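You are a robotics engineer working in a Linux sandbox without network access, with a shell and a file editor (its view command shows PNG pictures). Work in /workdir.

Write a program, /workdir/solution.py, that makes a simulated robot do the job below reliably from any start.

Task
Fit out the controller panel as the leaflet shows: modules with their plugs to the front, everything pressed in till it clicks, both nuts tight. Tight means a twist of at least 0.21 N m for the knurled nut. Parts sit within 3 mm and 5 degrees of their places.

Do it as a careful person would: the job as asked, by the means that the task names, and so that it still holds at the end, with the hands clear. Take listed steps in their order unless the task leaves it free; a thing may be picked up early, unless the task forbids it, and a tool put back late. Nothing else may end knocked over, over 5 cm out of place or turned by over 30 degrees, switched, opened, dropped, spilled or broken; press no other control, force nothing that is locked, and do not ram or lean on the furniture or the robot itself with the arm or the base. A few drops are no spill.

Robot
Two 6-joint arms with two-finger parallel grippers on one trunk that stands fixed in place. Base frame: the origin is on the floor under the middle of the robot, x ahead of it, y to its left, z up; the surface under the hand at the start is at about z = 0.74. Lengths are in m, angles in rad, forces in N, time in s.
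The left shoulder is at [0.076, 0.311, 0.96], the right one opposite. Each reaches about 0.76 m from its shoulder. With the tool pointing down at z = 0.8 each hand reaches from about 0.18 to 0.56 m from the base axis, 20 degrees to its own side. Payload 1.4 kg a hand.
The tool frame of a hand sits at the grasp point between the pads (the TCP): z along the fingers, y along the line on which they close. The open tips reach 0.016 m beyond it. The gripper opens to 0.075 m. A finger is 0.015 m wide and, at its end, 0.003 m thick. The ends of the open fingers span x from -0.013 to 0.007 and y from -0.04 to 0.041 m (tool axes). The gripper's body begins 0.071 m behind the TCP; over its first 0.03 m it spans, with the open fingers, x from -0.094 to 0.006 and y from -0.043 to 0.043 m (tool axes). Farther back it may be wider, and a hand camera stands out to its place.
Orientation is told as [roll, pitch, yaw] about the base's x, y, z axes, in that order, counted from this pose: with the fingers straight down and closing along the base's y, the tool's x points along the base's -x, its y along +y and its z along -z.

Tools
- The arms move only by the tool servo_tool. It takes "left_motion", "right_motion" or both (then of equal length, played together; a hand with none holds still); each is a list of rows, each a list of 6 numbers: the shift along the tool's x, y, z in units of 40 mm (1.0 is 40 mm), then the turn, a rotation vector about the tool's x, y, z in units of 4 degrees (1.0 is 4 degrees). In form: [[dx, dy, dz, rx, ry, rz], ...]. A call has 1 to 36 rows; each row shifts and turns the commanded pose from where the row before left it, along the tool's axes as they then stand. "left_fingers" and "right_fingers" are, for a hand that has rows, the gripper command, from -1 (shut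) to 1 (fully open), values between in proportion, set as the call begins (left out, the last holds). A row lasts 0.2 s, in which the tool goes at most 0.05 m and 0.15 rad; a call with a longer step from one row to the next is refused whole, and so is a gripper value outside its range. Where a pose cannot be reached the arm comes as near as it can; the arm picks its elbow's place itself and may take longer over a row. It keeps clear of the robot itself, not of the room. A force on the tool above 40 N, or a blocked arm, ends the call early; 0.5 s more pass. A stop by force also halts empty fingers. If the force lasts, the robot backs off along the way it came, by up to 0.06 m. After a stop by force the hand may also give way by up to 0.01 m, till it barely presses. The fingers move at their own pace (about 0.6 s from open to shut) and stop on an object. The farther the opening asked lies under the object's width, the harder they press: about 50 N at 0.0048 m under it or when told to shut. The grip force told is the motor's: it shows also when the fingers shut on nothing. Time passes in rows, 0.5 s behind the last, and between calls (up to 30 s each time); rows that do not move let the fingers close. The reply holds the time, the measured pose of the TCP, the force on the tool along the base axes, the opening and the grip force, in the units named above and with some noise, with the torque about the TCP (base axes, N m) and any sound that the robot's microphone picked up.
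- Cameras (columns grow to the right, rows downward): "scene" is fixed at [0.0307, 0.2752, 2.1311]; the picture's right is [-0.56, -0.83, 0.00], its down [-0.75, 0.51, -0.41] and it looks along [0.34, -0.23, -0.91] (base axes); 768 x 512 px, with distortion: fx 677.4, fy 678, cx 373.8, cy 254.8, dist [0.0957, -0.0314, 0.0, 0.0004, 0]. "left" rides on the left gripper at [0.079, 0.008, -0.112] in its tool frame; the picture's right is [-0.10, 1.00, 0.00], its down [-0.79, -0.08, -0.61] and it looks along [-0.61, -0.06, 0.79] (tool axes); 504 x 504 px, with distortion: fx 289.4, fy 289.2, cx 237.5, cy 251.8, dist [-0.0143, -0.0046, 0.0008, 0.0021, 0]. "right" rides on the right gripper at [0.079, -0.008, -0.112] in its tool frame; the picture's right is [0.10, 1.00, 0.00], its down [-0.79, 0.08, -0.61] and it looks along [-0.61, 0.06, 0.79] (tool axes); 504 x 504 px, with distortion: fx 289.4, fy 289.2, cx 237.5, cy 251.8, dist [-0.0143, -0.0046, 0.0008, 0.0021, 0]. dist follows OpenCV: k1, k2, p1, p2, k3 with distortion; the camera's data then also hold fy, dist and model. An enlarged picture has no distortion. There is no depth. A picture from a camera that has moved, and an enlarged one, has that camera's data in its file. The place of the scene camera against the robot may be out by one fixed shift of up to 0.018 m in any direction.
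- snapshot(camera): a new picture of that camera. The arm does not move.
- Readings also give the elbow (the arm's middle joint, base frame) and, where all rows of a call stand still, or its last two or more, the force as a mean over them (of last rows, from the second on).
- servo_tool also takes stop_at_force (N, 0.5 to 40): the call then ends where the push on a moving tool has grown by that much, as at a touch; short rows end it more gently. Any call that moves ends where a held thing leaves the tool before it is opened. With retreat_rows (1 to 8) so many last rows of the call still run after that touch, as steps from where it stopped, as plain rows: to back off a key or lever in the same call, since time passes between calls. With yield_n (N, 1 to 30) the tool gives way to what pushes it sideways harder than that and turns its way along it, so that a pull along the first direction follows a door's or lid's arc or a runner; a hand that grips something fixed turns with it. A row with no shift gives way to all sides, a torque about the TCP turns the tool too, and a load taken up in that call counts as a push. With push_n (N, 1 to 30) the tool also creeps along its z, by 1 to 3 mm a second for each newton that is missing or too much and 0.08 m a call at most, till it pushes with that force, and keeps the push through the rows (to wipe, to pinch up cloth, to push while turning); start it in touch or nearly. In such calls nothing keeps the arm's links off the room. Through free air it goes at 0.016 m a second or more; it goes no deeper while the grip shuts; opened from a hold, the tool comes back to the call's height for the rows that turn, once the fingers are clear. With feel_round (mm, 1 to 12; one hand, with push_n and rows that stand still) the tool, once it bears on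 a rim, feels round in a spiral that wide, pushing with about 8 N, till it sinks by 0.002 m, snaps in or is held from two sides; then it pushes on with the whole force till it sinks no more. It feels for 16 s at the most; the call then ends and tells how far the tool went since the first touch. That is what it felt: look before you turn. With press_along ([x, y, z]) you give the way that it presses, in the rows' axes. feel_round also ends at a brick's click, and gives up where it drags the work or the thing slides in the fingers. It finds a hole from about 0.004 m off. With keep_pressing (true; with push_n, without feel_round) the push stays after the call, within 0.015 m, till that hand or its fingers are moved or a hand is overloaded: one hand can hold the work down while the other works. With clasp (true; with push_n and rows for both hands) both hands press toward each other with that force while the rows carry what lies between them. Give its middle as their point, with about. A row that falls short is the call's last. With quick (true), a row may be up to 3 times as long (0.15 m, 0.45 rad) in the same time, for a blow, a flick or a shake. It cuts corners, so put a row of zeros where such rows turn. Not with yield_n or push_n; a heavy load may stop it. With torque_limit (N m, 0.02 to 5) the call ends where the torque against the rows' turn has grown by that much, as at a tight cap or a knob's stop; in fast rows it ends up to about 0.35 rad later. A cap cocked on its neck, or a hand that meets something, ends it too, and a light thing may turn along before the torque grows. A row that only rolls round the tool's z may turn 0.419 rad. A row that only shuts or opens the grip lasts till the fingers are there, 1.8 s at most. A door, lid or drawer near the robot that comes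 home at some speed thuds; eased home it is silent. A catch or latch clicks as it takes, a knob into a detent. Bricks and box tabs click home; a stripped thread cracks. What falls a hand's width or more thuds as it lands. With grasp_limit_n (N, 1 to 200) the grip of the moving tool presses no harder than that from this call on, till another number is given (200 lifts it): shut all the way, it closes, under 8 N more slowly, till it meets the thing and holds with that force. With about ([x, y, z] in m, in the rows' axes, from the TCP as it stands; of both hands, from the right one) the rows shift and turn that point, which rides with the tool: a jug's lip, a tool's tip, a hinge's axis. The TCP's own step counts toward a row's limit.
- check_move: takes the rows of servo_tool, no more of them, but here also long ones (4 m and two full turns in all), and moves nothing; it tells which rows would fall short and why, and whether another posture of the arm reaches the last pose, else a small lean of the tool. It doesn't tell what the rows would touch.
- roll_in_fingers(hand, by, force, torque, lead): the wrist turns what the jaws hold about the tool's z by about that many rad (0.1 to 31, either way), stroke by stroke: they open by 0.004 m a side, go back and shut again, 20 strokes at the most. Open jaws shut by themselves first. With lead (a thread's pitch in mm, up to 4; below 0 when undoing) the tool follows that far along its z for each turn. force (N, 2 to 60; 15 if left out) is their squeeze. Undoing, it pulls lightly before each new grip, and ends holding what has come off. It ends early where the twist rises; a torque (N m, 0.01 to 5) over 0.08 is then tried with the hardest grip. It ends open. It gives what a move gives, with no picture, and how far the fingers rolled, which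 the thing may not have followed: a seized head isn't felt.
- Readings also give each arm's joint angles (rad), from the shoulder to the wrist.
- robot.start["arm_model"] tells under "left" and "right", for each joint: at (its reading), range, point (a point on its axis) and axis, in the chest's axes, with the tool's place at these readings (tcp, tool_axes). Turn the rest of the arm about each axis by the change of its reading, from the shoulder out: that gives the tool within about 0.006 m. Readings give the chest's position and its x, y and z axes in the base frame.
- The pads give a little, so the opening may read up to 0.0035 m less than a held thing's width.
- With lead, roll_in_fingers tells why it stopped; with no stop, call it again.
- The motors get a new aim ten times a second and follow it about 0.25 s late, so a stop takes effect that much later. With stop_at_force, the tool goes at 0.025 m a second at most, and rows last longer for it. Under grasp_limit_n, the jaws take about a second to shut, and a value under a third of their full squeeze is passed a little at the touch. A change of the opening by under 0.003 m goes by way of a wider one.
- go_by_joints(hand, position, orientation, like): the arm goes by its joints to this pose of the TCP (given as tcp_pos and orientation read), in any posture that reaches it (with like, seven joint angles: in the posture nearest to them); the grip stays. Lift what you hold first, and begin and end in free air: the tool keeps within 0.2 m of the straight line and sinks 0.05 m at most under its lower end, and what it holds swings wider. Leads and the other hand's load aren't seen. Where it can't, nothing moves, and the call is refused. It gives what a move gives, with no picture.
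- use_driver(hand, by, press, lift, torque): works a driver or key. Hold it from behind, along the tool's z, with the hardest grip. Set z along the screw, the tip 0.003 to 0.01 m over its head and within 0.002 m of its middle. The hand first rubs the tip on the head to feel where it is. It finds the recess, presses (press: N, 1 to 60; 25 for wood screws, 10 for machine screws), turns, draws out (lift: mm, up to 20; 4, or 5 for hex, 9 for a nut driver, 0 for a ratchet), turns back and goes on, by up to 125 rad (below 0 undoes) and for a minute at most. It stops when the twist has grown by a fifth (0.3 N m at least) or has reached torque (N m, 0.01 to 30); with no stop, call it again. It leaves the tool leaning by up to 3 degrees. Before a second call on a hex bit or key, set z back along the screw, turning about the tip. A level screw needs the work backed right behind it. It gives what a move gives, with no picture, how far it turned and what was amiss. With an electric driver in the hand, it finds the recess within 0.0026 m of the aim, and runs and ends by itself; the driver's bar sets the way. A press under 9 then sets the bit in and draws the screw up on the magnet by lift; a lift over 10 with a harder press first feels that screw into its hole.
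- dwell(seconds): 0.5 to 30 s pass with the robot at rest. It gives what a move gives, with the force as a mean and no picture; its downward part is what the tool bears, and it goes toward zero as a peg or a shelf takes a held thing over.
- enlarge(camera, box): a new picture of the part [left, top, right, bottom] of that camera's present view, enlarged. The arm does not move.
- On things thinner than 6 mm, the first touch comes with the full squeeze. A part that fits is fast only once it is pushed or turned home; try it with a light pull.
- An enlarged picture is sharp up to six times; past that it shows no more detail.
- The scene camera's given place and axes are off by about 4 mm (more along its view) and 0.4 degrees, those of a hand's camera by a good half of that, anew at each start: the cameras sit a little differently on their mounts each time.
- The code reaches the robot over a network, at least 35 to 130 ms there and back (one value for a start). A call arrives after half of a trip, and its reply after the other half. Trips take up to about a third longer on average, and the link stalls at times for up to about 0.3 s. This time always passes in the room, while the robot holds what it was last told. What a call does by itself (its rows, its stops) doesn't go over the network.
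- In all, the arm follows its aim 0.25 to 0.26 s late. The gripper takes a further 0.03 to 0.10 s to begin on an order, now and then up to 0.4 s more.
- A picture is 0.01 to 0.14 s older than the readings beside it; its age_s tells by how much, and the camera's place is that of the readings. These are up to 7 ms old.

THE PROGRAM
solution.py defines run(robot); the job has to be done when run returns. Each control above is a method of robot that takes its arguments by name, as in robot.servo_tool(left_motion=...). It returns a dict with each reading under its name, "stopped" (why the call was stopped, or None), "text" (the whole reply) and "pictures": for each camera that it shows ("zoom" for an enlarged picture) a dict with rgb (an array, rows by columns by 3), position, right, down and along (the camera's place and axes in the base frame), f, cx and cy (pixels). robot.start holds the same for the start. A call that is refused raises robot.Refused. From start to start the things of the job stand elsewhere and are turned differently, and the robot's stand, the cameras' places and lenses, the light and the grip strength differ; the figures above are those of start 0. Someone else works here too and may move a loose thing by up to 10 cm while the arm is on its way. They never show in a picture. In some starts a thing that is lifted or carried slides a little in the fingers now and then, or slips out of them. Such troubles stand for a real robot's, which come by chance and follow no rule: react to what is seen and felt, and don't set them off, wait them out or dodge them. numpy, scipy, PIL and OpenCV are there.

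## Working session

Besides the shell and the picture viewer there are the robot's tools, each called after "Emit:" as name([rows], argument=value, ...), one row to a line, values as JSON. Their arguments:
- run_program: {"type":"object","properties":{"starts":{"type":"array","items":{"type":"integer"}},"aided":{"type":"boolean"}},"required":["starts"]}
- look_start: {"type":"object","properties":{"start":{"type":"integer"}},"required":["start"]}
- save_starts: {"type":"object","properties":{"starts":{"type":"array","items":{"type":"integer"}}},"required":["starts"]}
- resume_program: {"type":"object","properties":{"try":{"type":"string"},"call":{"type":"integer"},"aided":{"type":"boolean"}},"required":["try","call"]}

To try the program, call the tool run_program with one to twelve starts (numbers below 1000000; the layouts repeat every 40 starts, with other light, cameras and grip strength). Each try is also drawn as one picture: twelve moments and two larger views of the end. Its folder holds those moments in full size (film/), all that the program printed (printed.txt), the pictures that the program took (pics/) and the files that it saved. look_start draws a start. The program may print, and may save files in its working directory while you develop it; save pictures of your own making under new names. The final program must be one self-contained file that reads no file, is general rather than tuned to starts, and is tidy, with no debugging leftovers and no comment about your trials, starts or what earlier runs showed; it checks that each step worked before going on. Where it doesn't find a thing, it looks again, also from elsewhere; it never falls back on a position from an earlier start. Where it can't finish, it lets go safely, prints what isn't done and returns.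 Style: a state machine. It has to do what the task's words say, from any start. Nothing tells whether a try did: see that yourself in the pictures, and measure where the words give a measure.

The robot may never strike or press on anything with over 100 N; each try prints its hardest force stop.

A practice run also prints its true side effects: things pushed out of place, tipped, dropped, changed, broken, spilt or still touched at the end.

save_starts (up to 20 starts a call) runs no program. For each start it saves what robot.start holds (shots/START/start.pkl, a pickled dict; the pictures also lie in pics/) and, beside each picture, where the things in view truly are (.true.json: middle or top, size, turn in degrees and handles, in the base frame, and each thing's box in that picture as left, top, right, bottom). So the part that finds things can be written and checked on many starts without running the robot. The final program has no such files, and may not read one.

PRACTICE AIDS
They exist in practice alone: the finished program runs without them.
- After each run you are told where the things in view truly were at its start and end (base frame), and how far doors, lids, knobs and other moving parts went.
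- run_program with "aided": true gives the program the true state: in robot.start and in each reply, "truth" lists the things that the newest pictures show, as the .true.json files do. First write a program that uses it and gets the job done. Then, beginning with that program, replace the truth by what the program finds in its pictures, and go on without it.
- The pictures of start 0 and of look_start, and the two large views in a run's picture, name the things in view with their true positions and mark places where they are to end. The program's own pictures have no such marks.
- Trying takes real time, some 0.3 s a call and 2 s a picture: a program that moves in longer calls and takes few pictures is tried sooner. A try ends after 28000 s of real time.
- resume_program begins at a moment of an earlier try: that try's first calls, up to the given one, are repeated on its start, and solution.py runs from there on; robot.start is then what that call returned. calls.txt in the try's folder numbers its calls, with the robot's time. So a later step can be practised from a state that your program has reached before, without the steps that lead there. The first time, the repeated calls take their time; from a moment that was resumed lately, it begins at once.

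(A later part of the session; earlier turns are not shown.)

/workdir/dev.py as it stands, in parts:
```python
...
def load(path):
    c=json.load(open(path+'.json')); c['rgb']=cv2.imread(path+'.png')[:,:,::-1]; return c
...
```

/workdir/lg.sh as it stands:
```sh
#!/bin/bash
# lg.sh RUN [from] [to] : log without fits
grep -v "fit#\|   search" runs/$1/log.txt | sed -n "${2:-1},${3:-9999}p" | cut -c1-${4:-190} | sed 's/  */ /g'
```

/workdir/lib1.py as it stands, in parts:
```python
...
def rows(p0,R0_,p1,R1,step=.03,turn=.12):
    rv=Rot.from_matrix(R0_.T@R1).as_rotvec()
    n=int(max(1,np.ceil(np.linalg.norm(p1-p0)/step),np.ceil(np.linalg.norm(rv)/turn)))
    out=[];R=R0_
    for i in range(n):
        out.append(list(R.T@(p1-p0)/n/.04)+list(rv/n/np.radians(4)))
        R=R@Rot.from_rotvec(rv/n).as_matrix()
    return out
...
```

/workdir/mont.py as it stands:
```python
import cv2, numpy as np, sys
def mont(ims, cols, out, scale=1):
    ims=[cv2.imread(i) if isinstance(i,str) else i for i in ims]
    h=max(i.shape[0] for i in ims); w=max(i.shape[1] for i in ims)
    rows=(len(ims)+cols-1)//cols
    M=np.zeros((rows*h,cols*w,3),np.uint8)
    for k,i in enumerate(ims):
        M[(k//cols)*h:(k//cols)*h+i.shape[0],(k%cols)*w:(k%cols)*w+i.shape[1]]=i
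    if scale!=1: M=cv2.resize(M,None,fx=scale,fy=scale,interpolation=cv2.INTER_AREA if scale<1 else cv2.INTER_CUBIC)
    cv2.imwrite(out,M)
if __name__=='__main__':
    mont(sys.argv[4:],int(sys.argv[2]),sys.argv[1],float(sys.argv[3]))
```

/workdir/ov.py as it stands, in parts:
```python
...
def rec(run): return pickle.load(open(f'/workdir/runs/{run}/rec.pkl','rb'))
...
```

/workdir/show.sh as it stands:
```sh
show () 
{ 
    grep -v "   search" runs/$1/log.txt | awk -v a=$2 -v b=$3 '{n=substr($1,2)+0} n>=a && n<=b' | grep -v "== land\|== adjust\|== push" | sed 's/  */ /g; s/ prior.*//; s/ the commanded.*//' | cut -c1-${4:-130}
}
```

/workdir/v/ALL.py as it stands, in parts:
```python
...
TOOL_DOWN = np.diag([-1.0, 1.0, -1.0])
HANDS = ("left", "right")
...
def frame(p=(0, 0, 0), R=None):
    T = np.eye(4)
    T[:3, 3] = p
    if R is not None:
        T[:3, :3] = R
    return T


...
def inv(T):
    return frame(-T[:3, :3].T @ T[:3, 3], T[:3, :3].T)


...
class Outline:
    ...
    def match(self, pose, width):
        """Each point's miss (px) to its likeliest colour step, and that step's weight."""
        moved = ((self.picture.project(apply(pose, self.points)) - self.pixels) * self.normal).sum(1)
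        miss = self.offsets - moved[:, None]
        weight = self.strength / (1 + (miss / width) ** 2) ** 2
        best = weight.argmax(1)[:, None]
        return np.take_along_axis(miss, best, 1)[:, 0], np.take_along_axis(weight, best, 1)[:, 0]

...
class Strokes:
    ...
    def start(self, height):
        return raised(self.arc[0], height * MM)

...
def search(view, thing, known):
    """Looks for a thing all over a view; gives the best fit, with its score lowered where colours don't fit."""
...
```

```bash
cd /workdir; . ./show.sh; show 011_start10 99 118 170; echo; ./lg.sh 011_start10 131 260 170 | grep -v "== screw"
```

```text
[99 150s] == reach_nut brass nut
[102 160s] fit#44 panel 0.98/263 d [-2.7 1.1 -5.9 0.9 1. -0.3]
[102 160s] fit#45 brass nut 0.93/125 d [ 0.4 -0.2 -0.2 -0.1 0.2 0.3]
[104 162s] fit#46 panel 0.44/166 d [ 6.2 -0.9 3.8 -0.2 -1.2 -0.1]
[104 162s] fit#47 panel 0.96/170 d [ 8.5 -2.5 6.5 -0.3 -1.3 -0.1]
[105 164s] height 6.84 start err [-1.3 1.8 -1.3 0.1 0.5 0.2]
[105 164s] == screw brass nut
[106 170s] stroke open 25.6 grip 9.5 head -89.4 tcp [ 2.7 5.2 20.7] lag [ 3.9 -32.5 43.3 -17.7 -14.3 -8.1] T [ 7. 15. 7.] F [10.5 -2.3 1.6]
[108 176s] fit#48 panel 0.97/184 d [ 7.4 -2.3 4.5 -0.5 -1.4 0.1]
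[108 176s] fit#49 brass nut 0.92/136 d [ 0.2 0.1 -0.2 0. -0.1 0. ]
[108 176s] height 6.61 start err [-2.7 1.9 -5.2 0.2 0.8 -0.2]
[108 176s] == screw brass nut
[109 183s] stroke open 25.8 grip 11.4 head -89.1 tcp [-6.8 5.4 12.5] lag [ 0.8 -64.3 71.9 -73. -10.6 -15.2] T [10. 21. 10.] F [10. -3.6 -0.5]
[111 189s] fit#50 panel 0.90/276 d [-7.8 1.6 -2.1 0.3 1.3 -0.1]
[111 189s] fit#51 brass nut 0.89/125 d [ 0.5 -0.1 -1.1 0.2 0.2 0.1]
[111 189s] height 5.52 start err [13.3 -2.5 13.6 -0.6 -3.3 -0.1]
[111 189s] == screw brass nut
[112 197s] stroke open 0.1 grip 0.1 head -89.2 tcp [-2.4 4.1 28.9] lag [ 1.5 -23.9 77.2 -69.1 -8.2 -13.3] T [ 4. -9. 5.] F [-7.7 2. 2. ]
[113 198s] >> servo_tool stopped in row 1 (left hand): the force on the tool passed its limit at 40 N (the readings are from after the stop);
[114 198s] fit#52 panel 0.93/254 d [ 1. 2.1 -1.8 -0.3 0.5 0.3]
[114 198s] fit#53 brass nut 0.87/117 d [ 0.1 0.3 -0.4 0.2 -0. -0.2]
[114 198s] height 5.11 start err [ 4. 1.5 16.7 2.3 -0.9 -150.1]
[114 198s] == screw brass nut
[116 208s] stroke open 0.3 grip 0.4 head -89.7 tcp [ 8.8 -6.6 43.9] lag [ -2.9 19.8 34.7 -9.8 9.7 -15.5] T [ 0. -4. 2.] F [ 6.2 -1.2 7.8]
[118 214s] fit#54 panel 0.94/279 d [-0.9 -1.4 -0. -0.1 -0.5 0. ]
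[118 214s] fit#55 brass nut 0.91/116 d [ 0.2 -0. 0.9 0. -0.2 -0.4]
[118 214s] height 5.99 start err [-16.7 13.8 12.3 2.4 3.5 -0. ]
[118 214s] == screw brass nut

[164 388s] >> servo_tool stopped in row 3 (left hand): the torque grew by the amount asked; the commanded pose is now the measured one stopped in row 3 (left hand): th
[164 388s] stroke open 29.3 grip 3.1 head 59.3 tcp [-2.6 0.6 15.1] lag [0. 0. 0. 0. 0. 0.] T [ 3. 4. 10.] F [ 1.8 -2.4 1.1]
[166 389s] height -0.37 start err [ 2.6 -2.1 0.3 -0.4 -0.7 -0.1]
[167 398s] stroke open 25.8 grip 8.1 head -89.3 tcp [ 1. -3.3 19.1] lag [ -2.9 -13.7 34.1 -18.4 10.9 -20.2] T [ 3. 1. 16.] F [ 8.1 -3.6 2.8]
[169 404s] height -0.22 start err [ 5. -0.2 1.5 -0.4 -0.6 -0. ]
[169 404s] == tighten brass nut
[171 406s] tighten 0.15 open 26.2 grip 57.9 head 59.9 tcp [-4.4 -0.3 17.4] lag [ 3.9 1.5 -13.9 11.8 -0.3 -5.4] T [ 9. 31. 10.] F [ 2.8 0.3 -0.1]
[172 407s] tighten 0.15 open 26.2 grip 58.0 head 59.4 tcp [-5.4 -0.2 17.3] lag [ 4.1 -5.4 -0.5 2.9 -5.2 -4.5] T [-5. 11. 5.] F [-2.2 2. -2. ]
[173 408s] tighten 0.15 open 26.1 grip 57.7 head 58.8 tcp [-6.6 -0.2 16.7] lag [ 3.9 -1.2 -10.8 10.7 -4.7 -5.1] T [ 6. 10. 7.] F [-7.3 3.3 -1. ]
[174 409s] tighten 0.15 open 26.1 grip 58.0 head 58.2 tcp [-7.8 0. 17.1] lag [ 4.9 -0.9 -7.1 8.2 -4.4 -2.9] T [10. 22. 3.] F [ 4.9 -1.7 -0.2]
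[175 410s] tighten 0.15 open 26.0 grip 57.8 head 57.4 tcp [-8.9 0.2 16.8] lag [ 4.4 -0.8 -9.8 12.2 -4.1 -1.1] T [12. 33. 5.] F [ 5.1 -0.8 0.4]
[176 411s] tighten 0.15 open 26.0 grip 58.4 head 56.5 tcp [-9.3 0.1 16.7] lag [ 4. -6.7 2. 7.2 -4. 2.6] T [ 8. 25. 2.] F [ 4.4 -0.8 0.5]
[177 412s] tighten 0.15 open 25.8 grip 57.8 head 55.6 tcp [-10. 0.2 16.9] lag [ 3.6 -4.3 -1.1 8.1 -5.8 1.2] T [18. 52. 5.] F [ 7. -0.7 1.7]
[178 413s] tighten 0.15 open 25.6 grip 58.5 head 54.2 tcp [-10.5 0.1 16.9] lag [ 4.1 -9.4 7.9 4.1 -4.3 10.4] T [15. 43. -6.] F [ 6.4 -2.2 1. ]
[179 414s] tighten 0.15 open 25.5 grip 58.2 head 52.8 tcp [-10.9 -0. 16.8] lag [ 3.3 -9.2 7.1 5.2 -6. 9.7] T [19. 53. -1.] F [ 5.8 -1.2 1.3]
[180 415s] tighten 0.15 open 25.3 grip 57.6 head 51.9 tcp [-11.2 -0.1 17.1] lag [ 4.7 -9.3 8.6 2.9 -4.5 1.1] T [19. 55. 5.] F [ 7. -0.8 0.1]
[181 416s] tighten 0.15 open 25.3 grip 57.8 head 51.3 tcp [-11.6 0.1 17. ] lag [ 4.2 -11.8 12.6 -1.2 -6.4 -4. ] T [23. 60. 6.] F [ 6.9 -2.8 -0.1]
[182 417s] tighten 0.15 open 25.3 grip 58.1 head 51.0 tcp [-11.7 -0.3 17. ] lag [ 4.7 -20.3 28.9 -14.5 -4.2 -8.5] T [27. 63. 18.] F [ 7.7 -2.3 0.8]
[183 418s] tighten 0.25 open 25.3 grip 58.7 head 50.3 tcp [-11.9 -0.1 16.9] lag [ 5.2 -13.8 16.3 -3.5 -7.3 -12.1] T [27. 54. 21.] F [ 6.3 -1.4 0.3]
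[184 419s] tighten 0.25 open 25.3 grip 58.1 head 49.9 tcp [-12.2 -0.3 16.9] lag [ 5.8 -17.3 23.3 -10.2 -6.4 -18. ] T [27. 60. 20.] F [ 7.1 -2.4 0.5]
[185 420s] tighten 0.25 open 25.3 grip 58.3 head 49.4 tcp [-12.2 -0.3 17. ] lag [ 5.7 -13.1 15.4 -2.4 -6.8 -15.2] T [24. 52. 20.] F [ 8. -1.6 1.4]
[186 421s] tighten 0.25 open 25.3 grip 58.4 head 49.0 tcp [-12.4 -0.1 16.9] lag [ 5.4 -16.2 20.7 -7.5 -8.2 -16.2] T [23. 55. 23.] F [ 7. -2.2 1.1]
[187 422s] tighten 0.25 open 25.5 grip 58.1 head 48.7 tcp [-12.7 -0.1 17. ] lag [ 5.3 -16.7 22.5 -9.8 -7.6 -18.4] T [22. 57. 22.] F [ 8.3 -2.3 0.8]
[188 423s] tighten 0.25 open 25.5 grip 58.5 head 48.3 tcp [-12.9 -0.3 17. ] lag [ 5.1 -12.5 13.9 -1.5 -9.1 -18.7] T [27. 50. 19.] F [ 6.8 -1.7 0.1]
[189 424s] tighten 0.25 open 25.6 grip 58.3 head 47.9 tcp [-12.9 -0.2 17.1] lag [ 5.8 -12.4 13.5 -0.4 -7.7 -16.8] T [21. 48. 18.] F [ 6.9 -2.1 0.5]
[190 425s] tighten 0.25 open 25.6 grip 58.2 head 47.5 tcp [-12.9 -0.1 17.2] lag [ 5.3 -14.5 17.9 -4.2 -9.7 -17.6] T [34. 62. 26.] F [ 8.6 -1.3 1.1]
[191 426s] tighten 0.25 open 25.5 grip 58.3 head 47.2 tcp [-13. -0.2 17.1] lag [ 5.2 -15.2 18.9 -5.1 -9.1 -18.9] T [33. 58. 25.] F [ 7.7 -1.9 0.1]
[192 428s] tighten 0.25 open 25.6 grip 58.3 head 46.7 tcp [-13.2 -0.4 16.5] lag [ 4.7 -11.7 9.4 4.8 -10.6 -15.4] T [26. 48. 16.] F [0.8 0.8 0. ]
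[193 428s] tighten 0.25 open 25.6 grip 57.8 head 46.3 tcp [-13.4 -0.5 16.9] lag [ 5.2 -6.5 3.5 9.2 -11. -17.8] T [41. 64. 26.] F [ 8.8 -3.6 0.5]
[194 430s] tighten 0.25 open 25.6 grip 58.0 head 45.9 tcp [-13.4 -0.7 16.9] lag [ 5. -15.7 19.6 -4.9 -10.6 -18.7] T [42. 72. 27.] F [ 9.7 -2.6 0. ]
[195 431s] tighten 0.35 open 25.8 grip 57.9 head 45.2 tcp [-13.5 -0.4 16.7] lag [ 6.9 -14.8 17. -2.1 -10.3 -21.6] T [23. 51. 29.] F [ 5.1 -0.8 0.3]
[196 432s] tighten 0.35 open 25.8 grip 58.1 head 44.7 tcp [-13.9 -0.1 16.9] lag [ 6.8 -10.3 9.8 3.4 -11.3 -24.7] T [34. 49. 27.] F [ 6.7 -2. 1.5]
[197 433s] tighten 0.35 open 26.0 grip 58.2 head 44.2 tcp [-13.9 0.1 17. ] lag [ 6.9 -9.9 8.4 6.4 -11.6 -25. ] T [38. 59. 28.] F [ 6. -2.7 -0.1]
[198 434s] tighten 0.35 open 26.0 grip 57.9 head 44.1 tcp [-14.2 -0.5 16.9] lag [ 5.4 -18.8 25.5 -11.4 -16.5 -31.6] T [17. 48. 26.] F [ 5.7 -1.3 1.3]
[199 435s] tighten 0.45 open 26.0 grip 57.9 head 43.2 tcp [-14.2 -0.3 16.9] lag [ 7.7 -10.3 8.5 8. -13.9 -27.7] T [23. 39. 30.] F [ 7. -1.9 0.2]
[200 436s] tighten 0.45 open 26.0 grip 57.9 head 42.8 tcp [-14.4 -0.7 16.9] lag [ 6.7 -17.9 23.7 -8.7 -18. -37.5] T [ 9. 31. 35.] F [ 4.6 -1.3 -0.2]
[201 437s] tighten 0.45 open 26.0 grip 57.4 head 42.5 tcp [-14.4 -0.7 16.8] lag [ 6.5 -16.7 21.1 -6. -19.8 -39. ] T [10. 35. 33.] F [ 6.3 -1.4 0. ]
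[204 441s] == fitted brass nut
[204 441s] == choose brass nut
[204 441s] == plan brass nut
[205 444s] right lean 25 from 14 to 15 tip [-3. -1. 3.] skew 0 seat dz 7 cost 0.3
[205 444s] == approach brass nut
[207 448s] == pick brass nut
[213 455s] opening 25.0 hold vs plan [ 0.5 0.1 2.8 -0.1 1.6 15. ]
[213 455s] == carry brass nut
[213 455s] right lean 27 to 0 tip [-4. 0. 0.] skew 0 seat dz 7 cost 0.2
[213 455s] == hover brass nut
[217 460s] == land brass nut
[219 463s] in place [-0.9 -0.1 7.6 -0. 1.2 -0. ]
[219 463s] miss [-0.9 -0.1 -8.2 0.2 0.2 -0.1] F [3.3 2.1 3.6]
[219 463s] == push brass nut
[221 465s] in place [-0.9 -0.1 7.6 -0. 1.4 0. ]
[221 465s] read [-1.2 0. 4.8 -0. 1.5 0. ] hardest 17.2
[221 465s] == let_go brass nut
[224 469s] == reach_nut brass nut
[226 474s] height -0.22 start err [-1.1 0.3 28. -0.6 0.3 -0.2]
[226 474s] == look_around brass nut
[228 478s] brass nut None
[228 478s] == find brass nut
[236 482s] brass nut None
[236 482s] == tour brass nut
[265 554s] brass nut None
[265 554s] cpu 6s
[265 554s] == choose brass nut
[265 554s] == find brass nut
[273 556s] brass nut None
[273 556s] == tour brass nut
[302 626s] brass nut None
[302 626s] cpu 5s
[302 626s] == choose brass nut
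[302 626s] == find brass nut
[310 629s] brass nut None
[310 629s] == tour brass nut
[339 699s] brass nut None
[339 699s] cpu 5s
[339 699s] == choose brass nut
[339 699s] == find brass nut
[347 702s] brass nut None
[347 702s] == tour brass nut
[376 772s] brass nut None
[376 772s] cpu 6s
[376 772s] == choose brass nut
[376 772s] == find brass nut
[384 775s] brass nut None
[384 775s] == tour brass nut
[413 846s] brass nut None
[413 846s] cpu 6s
```

```bash
cd /workdir; cat dev.py; cat > an8.py <<'E'
from dev import *
run=sys.argv[1]; a,b=int(sys.argv[2]),int(sys.argv[3]); side=sys.argv[4]
R=pickle.load(open(f'runs/{run}/rec.pkl','rb'))
np.set_printoptions(precision=1,suppress=True,linewidth=200)
for i,(n,k,r) in enumerate(R['rec'],1):
    if a<=i<=b:
        if 'pictures' in r and r['pictures']:
            s=list(r['pictures'].values())[0]; print(i,n,'age',s.get('age_s'),np.array(s['position'])*1e3)
        else: print(i,n,len(k.get(side+'_motion',[])),round(r['t'],1),np.array(r[side+'_tcp_pos'])*1e3,np.degrees(r[side+'_orientation']),(np.array(r[side+'_joint angles'])*1e3).astype(int),r[side+'_wrist_force'])
for f in R['fix']:
    if a<=f['call']<=b: print(f['call'],f['name'],'q',f['q']*1e3,'sense',f['sense'])
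E
python an8.py 011_start10 100 112 left; python ov.py 011_start10 44 47 48 50
```

```text
import json, pickle, glob, os, time, sys
_src=''.join(open(f).read() for f in sorted(glob.glob('/workdir/src/[a-y]_*.py')))
exec(compile(_src,'ALL','exec'))
open('/workdir/v/ALL.py','w').write(_src)
from mont import mont
np.set_printoptions(precision=2,suppress=True,linewidth=200)
def load(path):
    c=json.load(open(path+'.json')); c['rgb']=cv2.imread(path+'.png')[:,:,::-1]; return c
def overlay(pic,items,scale=1,gain=1.0):
    im=np.clip(255*(pic.rgb[:,:,::-1]/255)**gain,0,255).astype(np.uint8).copy()
    if scale!=1: im=cv2.resize(im,None,fx=scale,fy=scale,interpolation=cv2.INTER_CUBIC)
    for it in items:
        shape,pose=it[:2]; others=it[2] if len(it)>2 else ()
        o=Outline(pic,shape,pose,others)
        if not len(o): continue
        o.measure(3,1.0); m,w=o.match(pose,1.8)
        for p,ww in zip(o.pixels,w):
            cv2.circle(im,tuple((((p+.5)*scale-.5)*16).round().astype(int).tolist()),14,(0,255,255) if ww>.3 else (255,0,255),-1,cv2.LINE_AA,4)
    return im
def pr(T): return np.r_[T[:3,3]*1e3,turn_of(T[:3,:3])/DEG]
def mmdeg(v): return np.r_[v[:3]*1e3,v[3:]/DEG]
def firmness(*a): return np.linalg.inv(doubt_of(*a))
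100 servo_tool 0 155.7 [217.  398.4 908. ] [ 1.6 16.  50.6] [-648  143    0 2053 1225 1532  227] [0.9, 0.0, 0.4]
101 servo_tool 17 159.7 [528.2 161.9 851. ] [  6.3 -14.2  57.3] [ 293 1126    0  597 1459 1838 1312] [5.7, -0.8, 1.8]
102 enlarge age 0.026 [476.3  70.8 939.9]
103 servo_tool 5 161.8 [523.2 162.3 829.7] [  8.2 -13.9  56.5] [ 297 1141    0  654 1419 1843 1311] [4.2, 0.3, 0.8]
104 enlarge age 0.019 [473.3  70.5 918.7]
105 servo_tool 4 163.9 [526.8 160.9 823.7] [  7.7 -14.   56.6] [ 297 1157    0  646 1401 1841 1311] [-1.9, 0.8, 0.0]
106 servo_tool 21 170.3 [533.3 166.  817.7] [ -6.3 -12.1 -89.7] [  281  1168     0   646  1374  1339 -1302] [10.5, -2.3, 1.6]
107 servo_tool 25 176.2 [530.  159.4 823.5] [  7.  -14.1  56.6] [ 297 1162    0  637 1395 1841 1307] [6.0, -0.5, 0.8]
108 enlarge age 0.02 [477.6  68.8 912.5]
109 servo_tool 21 183.0 [528.1 165.  813.4] [ -8.4 -11.7 -89. ] [  284  1211     0   585  1429  1333 -1293] [10.0, -3.6, -0.5]
110 servo_tool 24 188.6 [544.3 154.7 841.1] [  2.9 -15.5  57.7] [ 298 1141    0  604 1375 1845 1309] [4.5, -1.0, 5.6]
111 enlarge age 0.033 [486.1  65.5 927.1]
112 servo_tool 22 196.8 [529.  164.1 831. ] [ -6.9 -12.4 -89.4] [  284  1154     0   625  1417  1330 -1295] [-7.7, 2.0, 2.0]
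102 panel q [ 293.1 1121.8  604.  1455.8 1838.6 1312.2] sense [ 1.  1. -1.  1.  1.  1.]
104 panel q [ 296.8 1139.7  656.9 1416.6 1842.9 1310.1] sense [ 1.   1.   1.  -1.   1.   0.2]
108 panel q [ 297.5 1161.   637.6 1393.4 1840.1 1307.5] sense [ 1. -1. -1.  1.  1.  1.]
111 panel q [ 299.8 1137.9  608.6 1372.6 1845.3 1310.5] sense [ 1. -1.  1. -1.  1.  1.]
```

View /workdir/v/a.png

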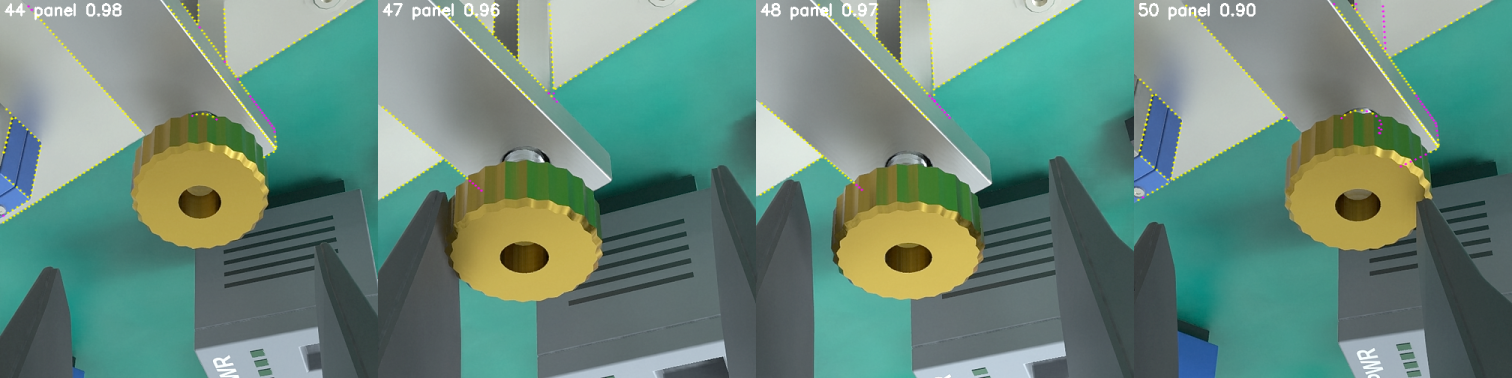

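```bash
cd /workdir; cat > an9.py <<'E'
from dev import *
np.set_printoptions(precision=1,suppress=True,linewidth=200)
def tcp(r,side): return frame(r[side+'_tcp_pos'],Rotation.from_euler('xyz',r[side+'_orientation']).as_matrix()@TOOL_DOWN)
def cam(s): return frame(s['position'],Rotation.from_matrix(np.array([s['right'],s['down'],s['along']]).T).as_matrix())
for run in sys.argv[1:]:
    R=pickle.load(open(f'runs/{run}/rec.pkl','rb'))
    st=pickle.load(open(f"shots/{run.split('start')[1]}/start.pkl",'rb'))
    M={s:inv(tcp(st,s))@cam(st['pictures'][s]) for s in HANDS}
    last=st; out=[]
    for i,(n,k,r) in enumerate(R['rec'],1):
        if r.get('pictures'):
            side=k['camera']
            if side=='scene': continue
            s=list(r['pictures'].values())[0]
            d=(cam(s)[:3,3]-(tcp(last,side)@M[side])[:3,3])*1e3
            out.append((i,d))
        else: last=r
    n=np.array([np.linalg.norm(d) for _,d in out]); print(run,'pics',len(n),'median',np.median(n).round(2),'>1mm',[(i,d.round(1).tolist()) for i,d in out if np.linalg.norm(d)>1][:12])
E
python an9.py 011_start10 011_start1 011_start6 011_start0 011_start17
```

```text
011_start10 pics 113 median 0.47 >1mm [(74, [0.2, -1.0, 0.5]), (114, [2.1, 0.5, 1.1]), (136, [-0.5, -1.1, 0.0]), (142, [0.0, -1.1, -0.1]), (169, [-1.0, -0.7, -1.0]), (256, [1.0, 0.2, 0.4])]
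011_start1 pics 126 median 0.78 >1mm [(60, [-1.1, 0.0, -0.2]), (112, [-0.3, -1.0, -0.1]), (128, [-0.8, -0.6, -0.2]), (154, [-0.7, -0.8, -0.4]), (186, [-0.4, -1.0, -0.7]), (190, [-0.8, -0.8, -0.4]), (202, [-0.5, -0.9, -0.6]), (205, [-0.6, -1.0, -0.3]), (214, [-0.3, -0.9, -0.3]), (220, [-0.6, -0.7, -0.5]), (223, [-0.6, -0.9, -0.6]), (232, [-0.6, -0.9, -0.5])]
011_start6 pics 101 median 0.75 >1mm [(11, [0.0, -1.1, -0.1]), (66, [-1.0, -0.4, -0.2]), (74, [-0.2, 1.5, -2.9]), (76, [-1.2, 0.4, -0.1]), (78, [-1.0, 0.1, -0.0]), (88, [0.3, -1.0, -0.2]), (130, [0.2, -1.1, -0.5]), (132, [0.2, -1.0, -0.5]), (136, [0.2, -1.0, -0.3]), (142, [0.4, -1.1, -0.4]), (145, [0.3, -1.0, -0.7]), (148, [0.0, -1.3, -0.5])]
011_start0 pics 124 median 0.54 >1mm [(42, [-0.2, -0.0, -1.0]), (51, [-0.1, -0.1, -1.2]), (53, [-0.1, -0.2, -1.0]), (61, [-0.6, -0.6, -1.0]), (65, [0.0, -0.3, -1.0]), (77, [0.2, -0.9, -0.8]), (84, [0.1, -0.6, -1.2]), (88, [-0.3, -0.3, -0.9]), (102, [-0.7, 0.1, -0.8]), (114, [-0.5, -0.2, -1.0]), (122, [-0.3, -0.6, -1.2]), (124, [-0.3, -0.2, -1.0])]
011_start17 pics 73 median 0.45 >1mm [(110, [0.4, 0.9, 0.2]), (189, [-0.0, -0.1, -1.4])]
```

```bash
cd /workdir; for s in 1 6 7 12 17 18; do echo "start $s"; awk '/== screw/{f=1} /== tighten/{f=0} f && /fit#[0-9]* panel/' runs/011_start$s/log.txt | sed 's/.* d \[//; s/\].*//' | awk '{printf "(%s %s %s|%s) ",$1,$2,$3,$5} END{print ""}' | cut -c1-900; done
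```

```text
start 1
(0.3 -0.1 0.|-0.) (-0.3 0.2 -0.2|0.) (0.2 -0.1 0.1|-0.1) (-0.1 -0.1 0.1|0.) (0.1 0.2 0.2|-0.) (-0.1 0.2 -0.3|0.1) (-0.4 -0.1 -0.2|0.1) (0.4 -0.1 0.3|-0.) (-0. 0.1 -0.1|-0.) (-0.3 0.1 0.2|0.1) (0.3 -0.3 0.1|-0.) (-0.8 -0.3 0.2|-0.3) (-0.1 -0.6 -0.1|-0.) (-0.3 -0.8 0.2|0.) (0.1 0. 0.1|0.1) (-0.2 -0. 0.1|-0.) (-0.2 -0.3 -0.1|0.2) (-0.6 0.1 -1.4|0.) (0.3 0.1 -0.1|-0.) (-0. 0.1 0.|0.1) (-0.2 -0.1 -0.|-0.) (0.3 0.5 0.2|0.) (-0.3 -0.6 -0.2|0.) (0.3 0.1 -0.|-0.) (-0.1 -0.1 0.2|0.1) (-0.1 -0.1 -0.3|-0.1) (0.1 0.1 0.|0.) (-0.1 0.1 -0.1|-0.) (0.2 0. -0.|0.) (-0.1 -0.2 0.2|0.1) (0. -0.1 0.2|-0.1) (0. 0.1 -0.4|0.1) (-0.1 -0. 0.2|0.1) (0.2 0.3 -0.2|-0.) (-0. 0.1 0.2|-0.) 
start 6
(0.4 0.2 -0.|-0.) (-0.1 -0.2 0.2|-0.) (0. -0.1 -0.3|0.) (0. -0. 0.3|0.) (0.7 0.5 0.2|-0.1) (-0.7 -0.4 -0.2|0.2) (0.2 -0.1 -0.1|-0.) (0.1 0. -0.|0.) (-0.2 -0.3 0.3|-0.) (0. 0.2 0.1|0.) (0. -0. -0.2|-0.) (0.2 -0.2 0.5|-0.) (-0. 1. -0.6|0.1) (-0.5 -0.9 -0.1|0.) (0.2 0.3 0.2|-0.1) (-0.5 -1. 0.|0.) (-0.6 -1.6 0.3|0.1) (0.4 0.4 0.2|0.) (-0.3 -0.5 -0.2|0.1) (-0.2 -0. 0.3|-0.1) (0.3 0.3 -0.1|0.) (-0.2 -0.1 -0.1|0.) (0.2 -0.3 0.6|-0.1) (-0.2 0.4 -0.3|-0.) (-0.2 -0. 0.|-0.2) (0.2 -0. -0.1|0.3) (-0.2 -0.1 0.|-0.) (-0.2 -0.1 0.1|0.1) (-0.1 -0.2 -0.3|0.) (0.2 0. 0.5|-0.) (-0.1 0.2 -0.3|0.) (0.2 -0.2 -0.3|-0.) (-0.1 0.1 0.3|0.) (0. -0.3 -0.4|-0.1) (0.2 0.2 0.5|-0.1) 
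start 7
(0.6 -0.9 0.7|-0.1) (-0.4 1.2 -1.1|0.) (-0.4 -0.1 -0.2|0.1) (0.5 0.1 0.4|0.) (-0.4 0. 0.1|0.) (0.3 -0.4 -0.1|-0.1) (0.4 -0.2 0.6|0.) (0.6 -0.4 0.7|-0.1) (-1.3 0.7 -1.2|0.2) (0.1 -0.2 -0.1|-0.1) (-0.2 0.1 0.|0.2) (-0. -0.6 -0.3|0.) (0.2 0.2 0.2|-0.) (-0. 0.3 0.1|-0.) (-0. -0.7 0.2|0.) (0.1 0.1 -0.|-0.) (-0.1 0.4 0.5|-0.1) (0. 0.1 -0.5|0.1) (0. -0.3 0.1|-0.) (-0.5 0.5 0.|0.1) (0.5 -0.3 0.1|-0.1) (0.2 -0.1 0.|-0.1) (-0.1 0.2 0.5|0.1) (0.2 -0.3 -0.8|0.) (-0. 0.3 0.3|-0.1) (-0.3 -0.1 -1.1|0.1) (0. -0. 0.8|-0.) (-0.2 0. -0.9|-0.) (0.5 -0.1 1.1|-0.) (-0.3 0.4 0.2|-0.) (0.2 -0.4 -0.4|-0.) (0.6 0.4 0.8|-0.1) (-1. -0.6 -1.6|0.2) (0.5 0.4 1.|-0.) (-0.1 0.2 -0.2|0.) (-0.1 -0.3 0.1|-0.) (-0.3 -0.1 0.1|0.1) 
start 12
(0.1 0.7 -0.3|0.) (0.1 -0.3 0.3|-0.2) (-0.1 -0.1 -0.2|0.1) (-0.1 0.4 0.|0.) (0.2 0. -0.1|0.) (-0.3 -0.3 0.2|-0.) (0.1 0.3 -0.4|0.) (0.1 -0. 0.1|-0.) (-0. 0.3 0.2|-0.) (0.1 0.1 -0.|-0.) (-0. -0.6 -0.2|-0.) (0. 0.1 0.2|-0.) (-0. 0.1 -0.1|0.) (0.1 -0.1 0.|0.) (0. 0.2 0.|0.) (-0.1 -0.1 -0.1|0.) (0.3 -0.1 0.1|-0.1) (-0.7 -0.5 0.3|0.2) (-0.1 -0.3 -0.3|0.) (-0.3 -0.2 -0.1|-0.) (-0.1 0.2 0.1|-0.) (0.3 -0.1 -0.|-0.) (-0.5 -0.1 -0.1|0.1) (0.2 0.2 -0.1|-0.) (-0. -0.1 0.4|0.1) (0.1 0.1 -0.6|-0.1) (-0.3 0. 0.2|0.) (0.1 -0.1 -0.3|-0.) (0.3 0. 0.2|0.) (0.8 -0.3 1.7|-0.3) (-1.2 0.4 -1.5|0.4) (0. -0.2 -0.|-0.1) (0.1 0.2 0.|-0.) (-0. -0.2 -0.1|0.1) (-0.1 0.3 -0.3|-0.) (-0.1 -0.5 0.5|-0.1) 
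start 17
(0.2 -0.1 0.|-0.1) (0. -0.2 -0.3|-0.1) (-0.1 0.1 -0.1|0.) (0.3 -0. -0.|0.) (-0.2 0.5 -0.1|-0.) (0.1 0.3 0.1|-0.2) (0.1 -0.3 -0.3|-0.1) (-0.3 0.1 -0.1|0.1) (-0.1 0.2 -0.|0.1) (0.3 0.7 0.4|-0.) (0. -0.8 -0.5|-0.) (-0.2 -0.1 -0.4|0.) (0.4 -0.5 -0.5|0.) (-0. 0.1 -0.4|-0.) (0.1 -0.1 1.|-0.1) (-0.6 1. -0.2|0.) (0.4 -0.7 -0.6|0.1) (-0.3 -0.3 -0.7|0.) (0.6 0.2 1.2|-0.1) (-0.3 -0. -0.5|0.) (0.2 0.1 0.4|-0.) (-0.1 -0.1 0.|0.) (0.1 0.2 0.1|-0.1) (-0.5 -0.5 -1.|0.2) (0.3 0.1 0.4|-0.2) (0.3 0.4 0.7|-0.) (-0.4 -0.2 -0.4|0.1) (-0. 0.1 -0.3|-0.1) (0.2 -0.1 0.4|0.) (-0.3 -0.2 -0.9|0.1) (0.1 0.1 0.6|-0.1) (0.2 0.3 0.5|0.3) (0.1 -0.3 -1.3|0.1) 
start 18
(-0.2 -1. -0.1|0.1) (-0.2 0.1 -0.1|0.1) (0.3 0.2 0.1|-0.2) (-0.4 -0.1 0.2|0.1) (0.2 -0.3 -0.3|-0.) (0.3 0.7 -0.1|-0.) (-0. 0. 0.3|0.1) (-0.2 -0.6 0.2|0.1) (-0.2 -0.1 -0.6|-0.1) (0.2 1.4 -0.1|0.1) (-0.3 -1.4 0.2|0.) (-0. 0. -0.1|-0.1) (0.3 0.1 0.3|-0.1) (-0.3 -0.3 -0.1|0.1) (-0.9 -0.7 0.1|-0.3) (0.2 -0.1 0.1|-0.) (-0.3 -0.6 -0.3|-0.) (-0.4 -0.2 0.7|0.) (-0.1 0.1 0.|-0.) (-0.2 -0. -0.7|-0.) (0.5 0.5 0.3|0.) (-0.4 -0.4 0.1|0.) (0.3 -0.1 0.2|-0.) (-0.4 -0.1 -0.|0.) (-0.1 0. -0.3|0.1) (0.7 0.1 1.3|-0.2) (-0.6 0.1 -1.1|0.2) (0.2 0.1 -0.2|0.) (-0.1 -0.1 0.1|-0.1) (-0.4 -0.2 0.1|0.1) (0.2 0.1 0.|-0.1) (0.5 0.3 -0.2|-0.1) (-0.4 -0.1 -0.3|0.1) (0.3 -0.3 -0.|0.) (-0.2 0.2 0.1|0.) (-0. -0. 0.4|-0.1) (0.7 0.2 -0.4|-0.1) 
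```

```bash
cd /workdir; cat > an10.py <<'E'
import sys,re,glob,numpy as np
np.set_printoptions(precision=1,suppress=True,linewidth=200)
for f in sorted(sum([glob.glob(f'runs/{r}_start*/log.txt') for r in sys.argv[1:]],[])):
    state='';k=0;rows={}
    for l in open(f):
        m=re.search(r'== (\w+)',l)
        if m: state=m.group(1);k=0;lastc=None;continue
        m=re.match(r'\[(\d+) .*fit#(\d+) panel ([\d.]+)/\d+ d \[([^\]]*)\]',l)
        if m and float(m.group(3))>.55:
            k+=1; d=np.array(m.group(4).split(),float); rows.setdefault((state,k),[]).append((int(m.group(1)),d))
    print(f[5:-8],' '.join(f'{s}{k}: n{len(v)} med {np.median([np.linalg.norm(d[:3]) for _,d in v]):.1f} max {max(np.linalg.norm(d[:3]) for _,d in v):.1f}@{max(v,key=lambda e:np.linalg.norm(e[1][:3]))[0]};' for (s,k),v in rows.items() if s in('hover','reach_nut','check','press')))
E
python an10.py 010 011
```

```text
010_start0 hover1: n14 med 1.6 max 3.9@153; hover2: n7 med 1.0 max 1.6@187; check1: n2 med 1.5 max 1.7@51;
010_start1 hover1: n10 med 2.8 max 4.0@174; hover2: n9 med 1.7 max 2.7@235; check1: n15 med 1.9 max 2.7@94; press1: n5 med 2.3 max 3.3@68;
010_start10 hover1: n1 med 1.6 max 1.6@107; hover2: n1 med 2.2 max 2.2@109;
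010_start2 hover1: n4 med 2.7 max 6.8@110; hover2: n4 med 1.0 max 1.3@112; check1: n1 med 1.5 max 1.5@78;
010_start3 hover1: n7 med 2.9 max 5.9@57; hover2: n7 med 0.7 max 1.6@162; check1: n7 med 1.3 max 2.9@68;
010_start5 hover1: n8 med 2.0 max 3.8@177; hover2: n8 med 1.1 max 3.5@216; check1: n18 med 1.7 max 3.0@72; press1: n12 med 1.5 max 2.5@90;
010_start6 hover1: n2 med 1.6 max 2.5@35; hover2: n2 med 1.3 max 1.9@37; check1: n1 med 1.3 max 1.3@47;
010_start7 hover1: n2 med 1.6 max 2.1@40; hover2: n2 med 1.0 max 1.3@73; check1: n1 med 1.6 max 1.6@50;
011_start0 hover1: n3 med 2.9 max 3.3@40; hover2: n3 med 1.0 max 1.7@104; check1: n12 med 2.2 max 3.1@122; press1: n9 med 2.2 max 3.8@148;
011_start1 hover1: n5 med 2.2 max 2.6@36; hover2: n5 med 1.6 max 3.9@38; check1: n1 med 0.9 max 0.9@46; reach_nut1: n2 med 1.5 max 2.3@271; reach_nut2: n2 med 1.4 max 2.3@273;
011_start10 hover1: n3 med 3.9 max 6.6@64; hover2: n3 med 1.0 max 1.2@217; check1: n1 med 2.0 max 2.0@74; reach_nut1: n2 med 4.7 max 6.6@102; reach_nut2: n1 med 11.0 max 11.0@104;
011_start12 hover1: n3 med 4.3 max 4.8@47; hover2: n3 med 1.2 max 1.5@49; check1: n1 med 2.2 max 2.2@57; reach_nut1: n2 med 3.0 max 3.4@246; reach_nut2: n2 med 1.1 max 1.1@248;
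011_start17 hover1: n3 med 4.8 max 8.4@49; hover2: n3 med 0.7 max 1.6@73; check1: n1 med 0.4 max 0.4@61; reach_nut1: n2 med 2.2 max 2.9@83; reach_nut2: n2 med 1.3 max 1.4@85;
011_start18 hover1: n3 med 2.6 max 4.5@51; hover2: n3 med 1.8 max 2.5@75; check1: n1 med 1.9 max 1.9@63; reach_nut1: n2 med 2.1 max 2.6@235; reach_nut2: n2 med 1.1 max 1.3@237;
011_start6 hover1: n4 med 2.8 max 4.3@56; hover2: n4 med 0.7 max 2.2@58; check1: n1 med 2.2 max 2.2@46; reach_nut1: n2 med 1.9 max 2.6@221; reach_nut2: n2 med 1.5 max 1.6@223;
011_start7 hover1: n7 med 0.8 max 3.3@116; hover2: n7 med 0.4 max 1.9@42; check1: n1 med 1.0 max 1.0@106; reach_nut1: n2 med 0.9 max 0.9@313; reach_nut2: n2 med 0.6 max 0.8@315;
```

```bash
cd /workdir; . ./show.sh; show 011_start10 224 228 170; show 011_start10 28 44 150; grep -n "fit#" runs/011_start10/log.txt | awk -F'fit#' '{print $2}' | awk '$1>=97 && $1<=104' | cut -c1-60
```

```text
[224 469s] == reach_nut brass nut
[226 474s] fit#101 panel 0.87/442 d [ 2.7 -0.7 0.6 0.2 -0.6 0.2]
[226 474s] fit#102 brass nut 0.46/130 d [ 0.6 -0.4 -0.7 1. 0.6 0. ]
[226 474s] height -0.22 start err [-1.1 0.3 28. -0.6 0.3 -0.2]
[226 474s] == look_around brass nut
[228 478s] fit#103 panel 0.87/329 d [-2.4 -2.3 -3. -0. 0.5 -0.3]
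[228 478s] brass nut None
[228 478s] == find brass nut
[28 45s] fit#8 steel bar 0.82/107 d [ 3.1 0.4 -0.6 -0.2 0.1 -0.2]
[28 45s] == pick steel bar
[30 47s] fit#9 steel bar 0.83/170 d [ 2.8 -2.1 -0.5 -0. 1. 0.3]
[34 54s] == look_around steel bar
[36 58s] fit#10 panel 0.94/302 d [-2.7 -1.6 -0.1 -0. 0. 0.3]
[36 58s] steel bar [ 694. -242. 740. 3. -4. -98.]
[36 58s] == choose steel bar
[36 58s] == plan steel bar
[36 58s] right lean 55 from 52 to 90 tip [-2. 0. 1.] skew 30 seat dz 0 cost 6.5
[36 58s] == approach steel bar
[38 64s] fit#11 steel bar 0.85/153 d [ 3.2 -2.2 -3.2 0.7 0.9 1.1]
[38 64s] == pick steel bar
[40 66s] fit#12 steel bar 0.89/173 d [ 0.7 -0.2 0.3 -0.3 0.7 -0. ]
[43 71s] >> servo_tool stopped in row 5 (right hand): the held thing left the tool;
[43 71s] == recover steel bar
97 panel 0.94/378 d [-0.1  0.2 -0.7  0.2 -0.1  0. ] prior [2
98 brass nut 0.89/92 d [ 0.4 -0.  -0.1 -0.1  1.  -0. ] prior
99 panel 0.94/359 d [-0.3  0.1 -2.8 -0.   0.1 -0. ] prior [2
100 brass nut 0.92/93 d [ 0.  -0.   0.1 -0.1  0.6  0. ] prio
101 panel 0.87/442 d [ 2.7 -0.7  0.6  0.2 -0.6  0.2] prior [
102 brass nut 0.46/130 d [ 0.6 -0.4 -0.7  1.   0.6  0. ] pri
103 panel 0.87/329 d [-2.4 -2.3 -3.  -0.   0.5 -0.3] prior [
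104 panel 0.96/154 d [-7.4 -2.9 -0.6 -0.7  0.4  0.1] prior [
```

```bash
cd /workdir; python ov.py 011_start10 102 8 9 10 11 12 c44 c62 2>&1 | tail -1; python ov.py 011_start10 102 8 9 10 11 12 n3; python an8.py 011_start10 29 44 right; python - <<'E'
import pickle
R=pickle.load(open('/workdir/runs/011_start10/rec.pkl','rb'))
print([(i,r.get('right_opening'),r.get('right_finger_force')) for i,(n,k,r) in enumerate(R['rec'],1) if 29<=i<=44 and n=='servo_tool'])
E
```

```text
KeyError: 44
29 servo_tool 4 46.7 [ 692.5 -260.4  786.4] [  0.4 -57.   51.1] [ -91 1272    0  810  360  792 -689] [-6.1, 0.9, 2.6]
30 enlarge age 0.037 [ 612.9 -372.6  780.3]
31 servo_tool 6 48.9 [ 692.9 -260.6  763.6] [  1.9 -56.7  49.9] [ -93 1340    0  757  358  787 -689] [-3.6, 0.7, 1.4]
32 servo_tool 4 50.7 [ 697.7 -259.5  769.5] [  1.  -57.9  51.2] [ -93 1351    0  728  360  773 -688] [2.4, 0.3, 1.5]
33 servo_tool 2 52.1 [ 694.1 -259.9  763.2] [  2.7 -57.1  49.7] [ -94 1356    0  731  370  775 -689] [2.3, -0.6, 0.2]
34 servo_tool 5 53.7 [ 687.9 -258.8  781.9] [  5.7 -55.8  47.3] [ -93 1321    0  710  466  775 -693] [-1.9, 0.6, -2.5]
35 servo_tool 18 57.9 [ 503.2 -269.2  918.6] [ 1.3 -8.5  2.3] [  61  750    0 1022 1218 1552   19] [5.8, 0.9, 0.1]
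36 snapshot age 0.015 [ 408.3 -283.3 1016.8]
37 servo_tool 17 63.9 [ 692.4 -256.7  790.4] [  1.8 -56.3  49.6] [ -84 1274    0  780  394  803 -677] [-1.3, 0.4, 1.2]
38 snapshot age 0.041 [ 612.2 -368.3  785.8]
39 servo_tool 4 65.7 [ 698.4 -258.7  772.3] [  2.2 -56.2  50.2] [ -87 1381    0  634  454  791 -698] [-11.3, 1.2, 2.4]
40 enlarge age 0.018 [ 619.7 -371.6  767.8]
41 servo_tool 4 67.3 [ 701.7 -259.4  762.5] [  1.2 -56.5  51.3] [ -89 1426    0  583  454  787 -705] [3.1, 0.8, 0.0]
42 servo_tool 4 69.0 [ 707.  -259.8  766.8] [ -1.9 -58.   54.8] [ -93 1433    0  569  433  770 -721] [7.8, -1.7, 1.2]
43 servo_tool 5 71.4 [ 706.9 -261.   812.7] [ -2.1 -57.6  54.7] [ -91 1349    0  553  534  778 -721] [-0.1, 0.7, 0.7]
44 servo_tool 1 72.8 [ 706.7 -261.   810.9] [ -2.2 -57.7  54.7] [ -91 1347    0  565  524  778 -719] [5.3, -0.5, -0.5]
30 steel bar q [ -90.8 1272.1  809.1  359.6  792.9 -689.2] sense [-0.8  1.  -1.  -1.  -1.  -1. ]
36 panel q [  59.8  750.3 1022.6 1220.3 1550.7   19.6] sense [ 1. -1.  1.  1.  1.  1.]
38 steel bar q [ -83.1 1273.9  781.8  394.   803.5 -676.7] sense [-1.  1. -1. -1. -1. -1.]
40 steel bar q [ -87.5 1382.5  629.1  457.4  790.3 -698.1] sense [-1.  1. -1.  1. -1. -1.]
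[(29, 0.06, 0.1), (31, 0.06, 0.1), (32, 0.0, 40.0), (33, 0.0544, 0.1), (34, 0.0544, 0.1), (35, 0.075, 0.1), (37, 0.0499, 0.1), (39, 0.0499, 0.0), (41, 0.0499, 0.1), (42, 0.0211, 57.3), (43, 0.0, 40.0), (44, 0.0079, 0.1)]
```

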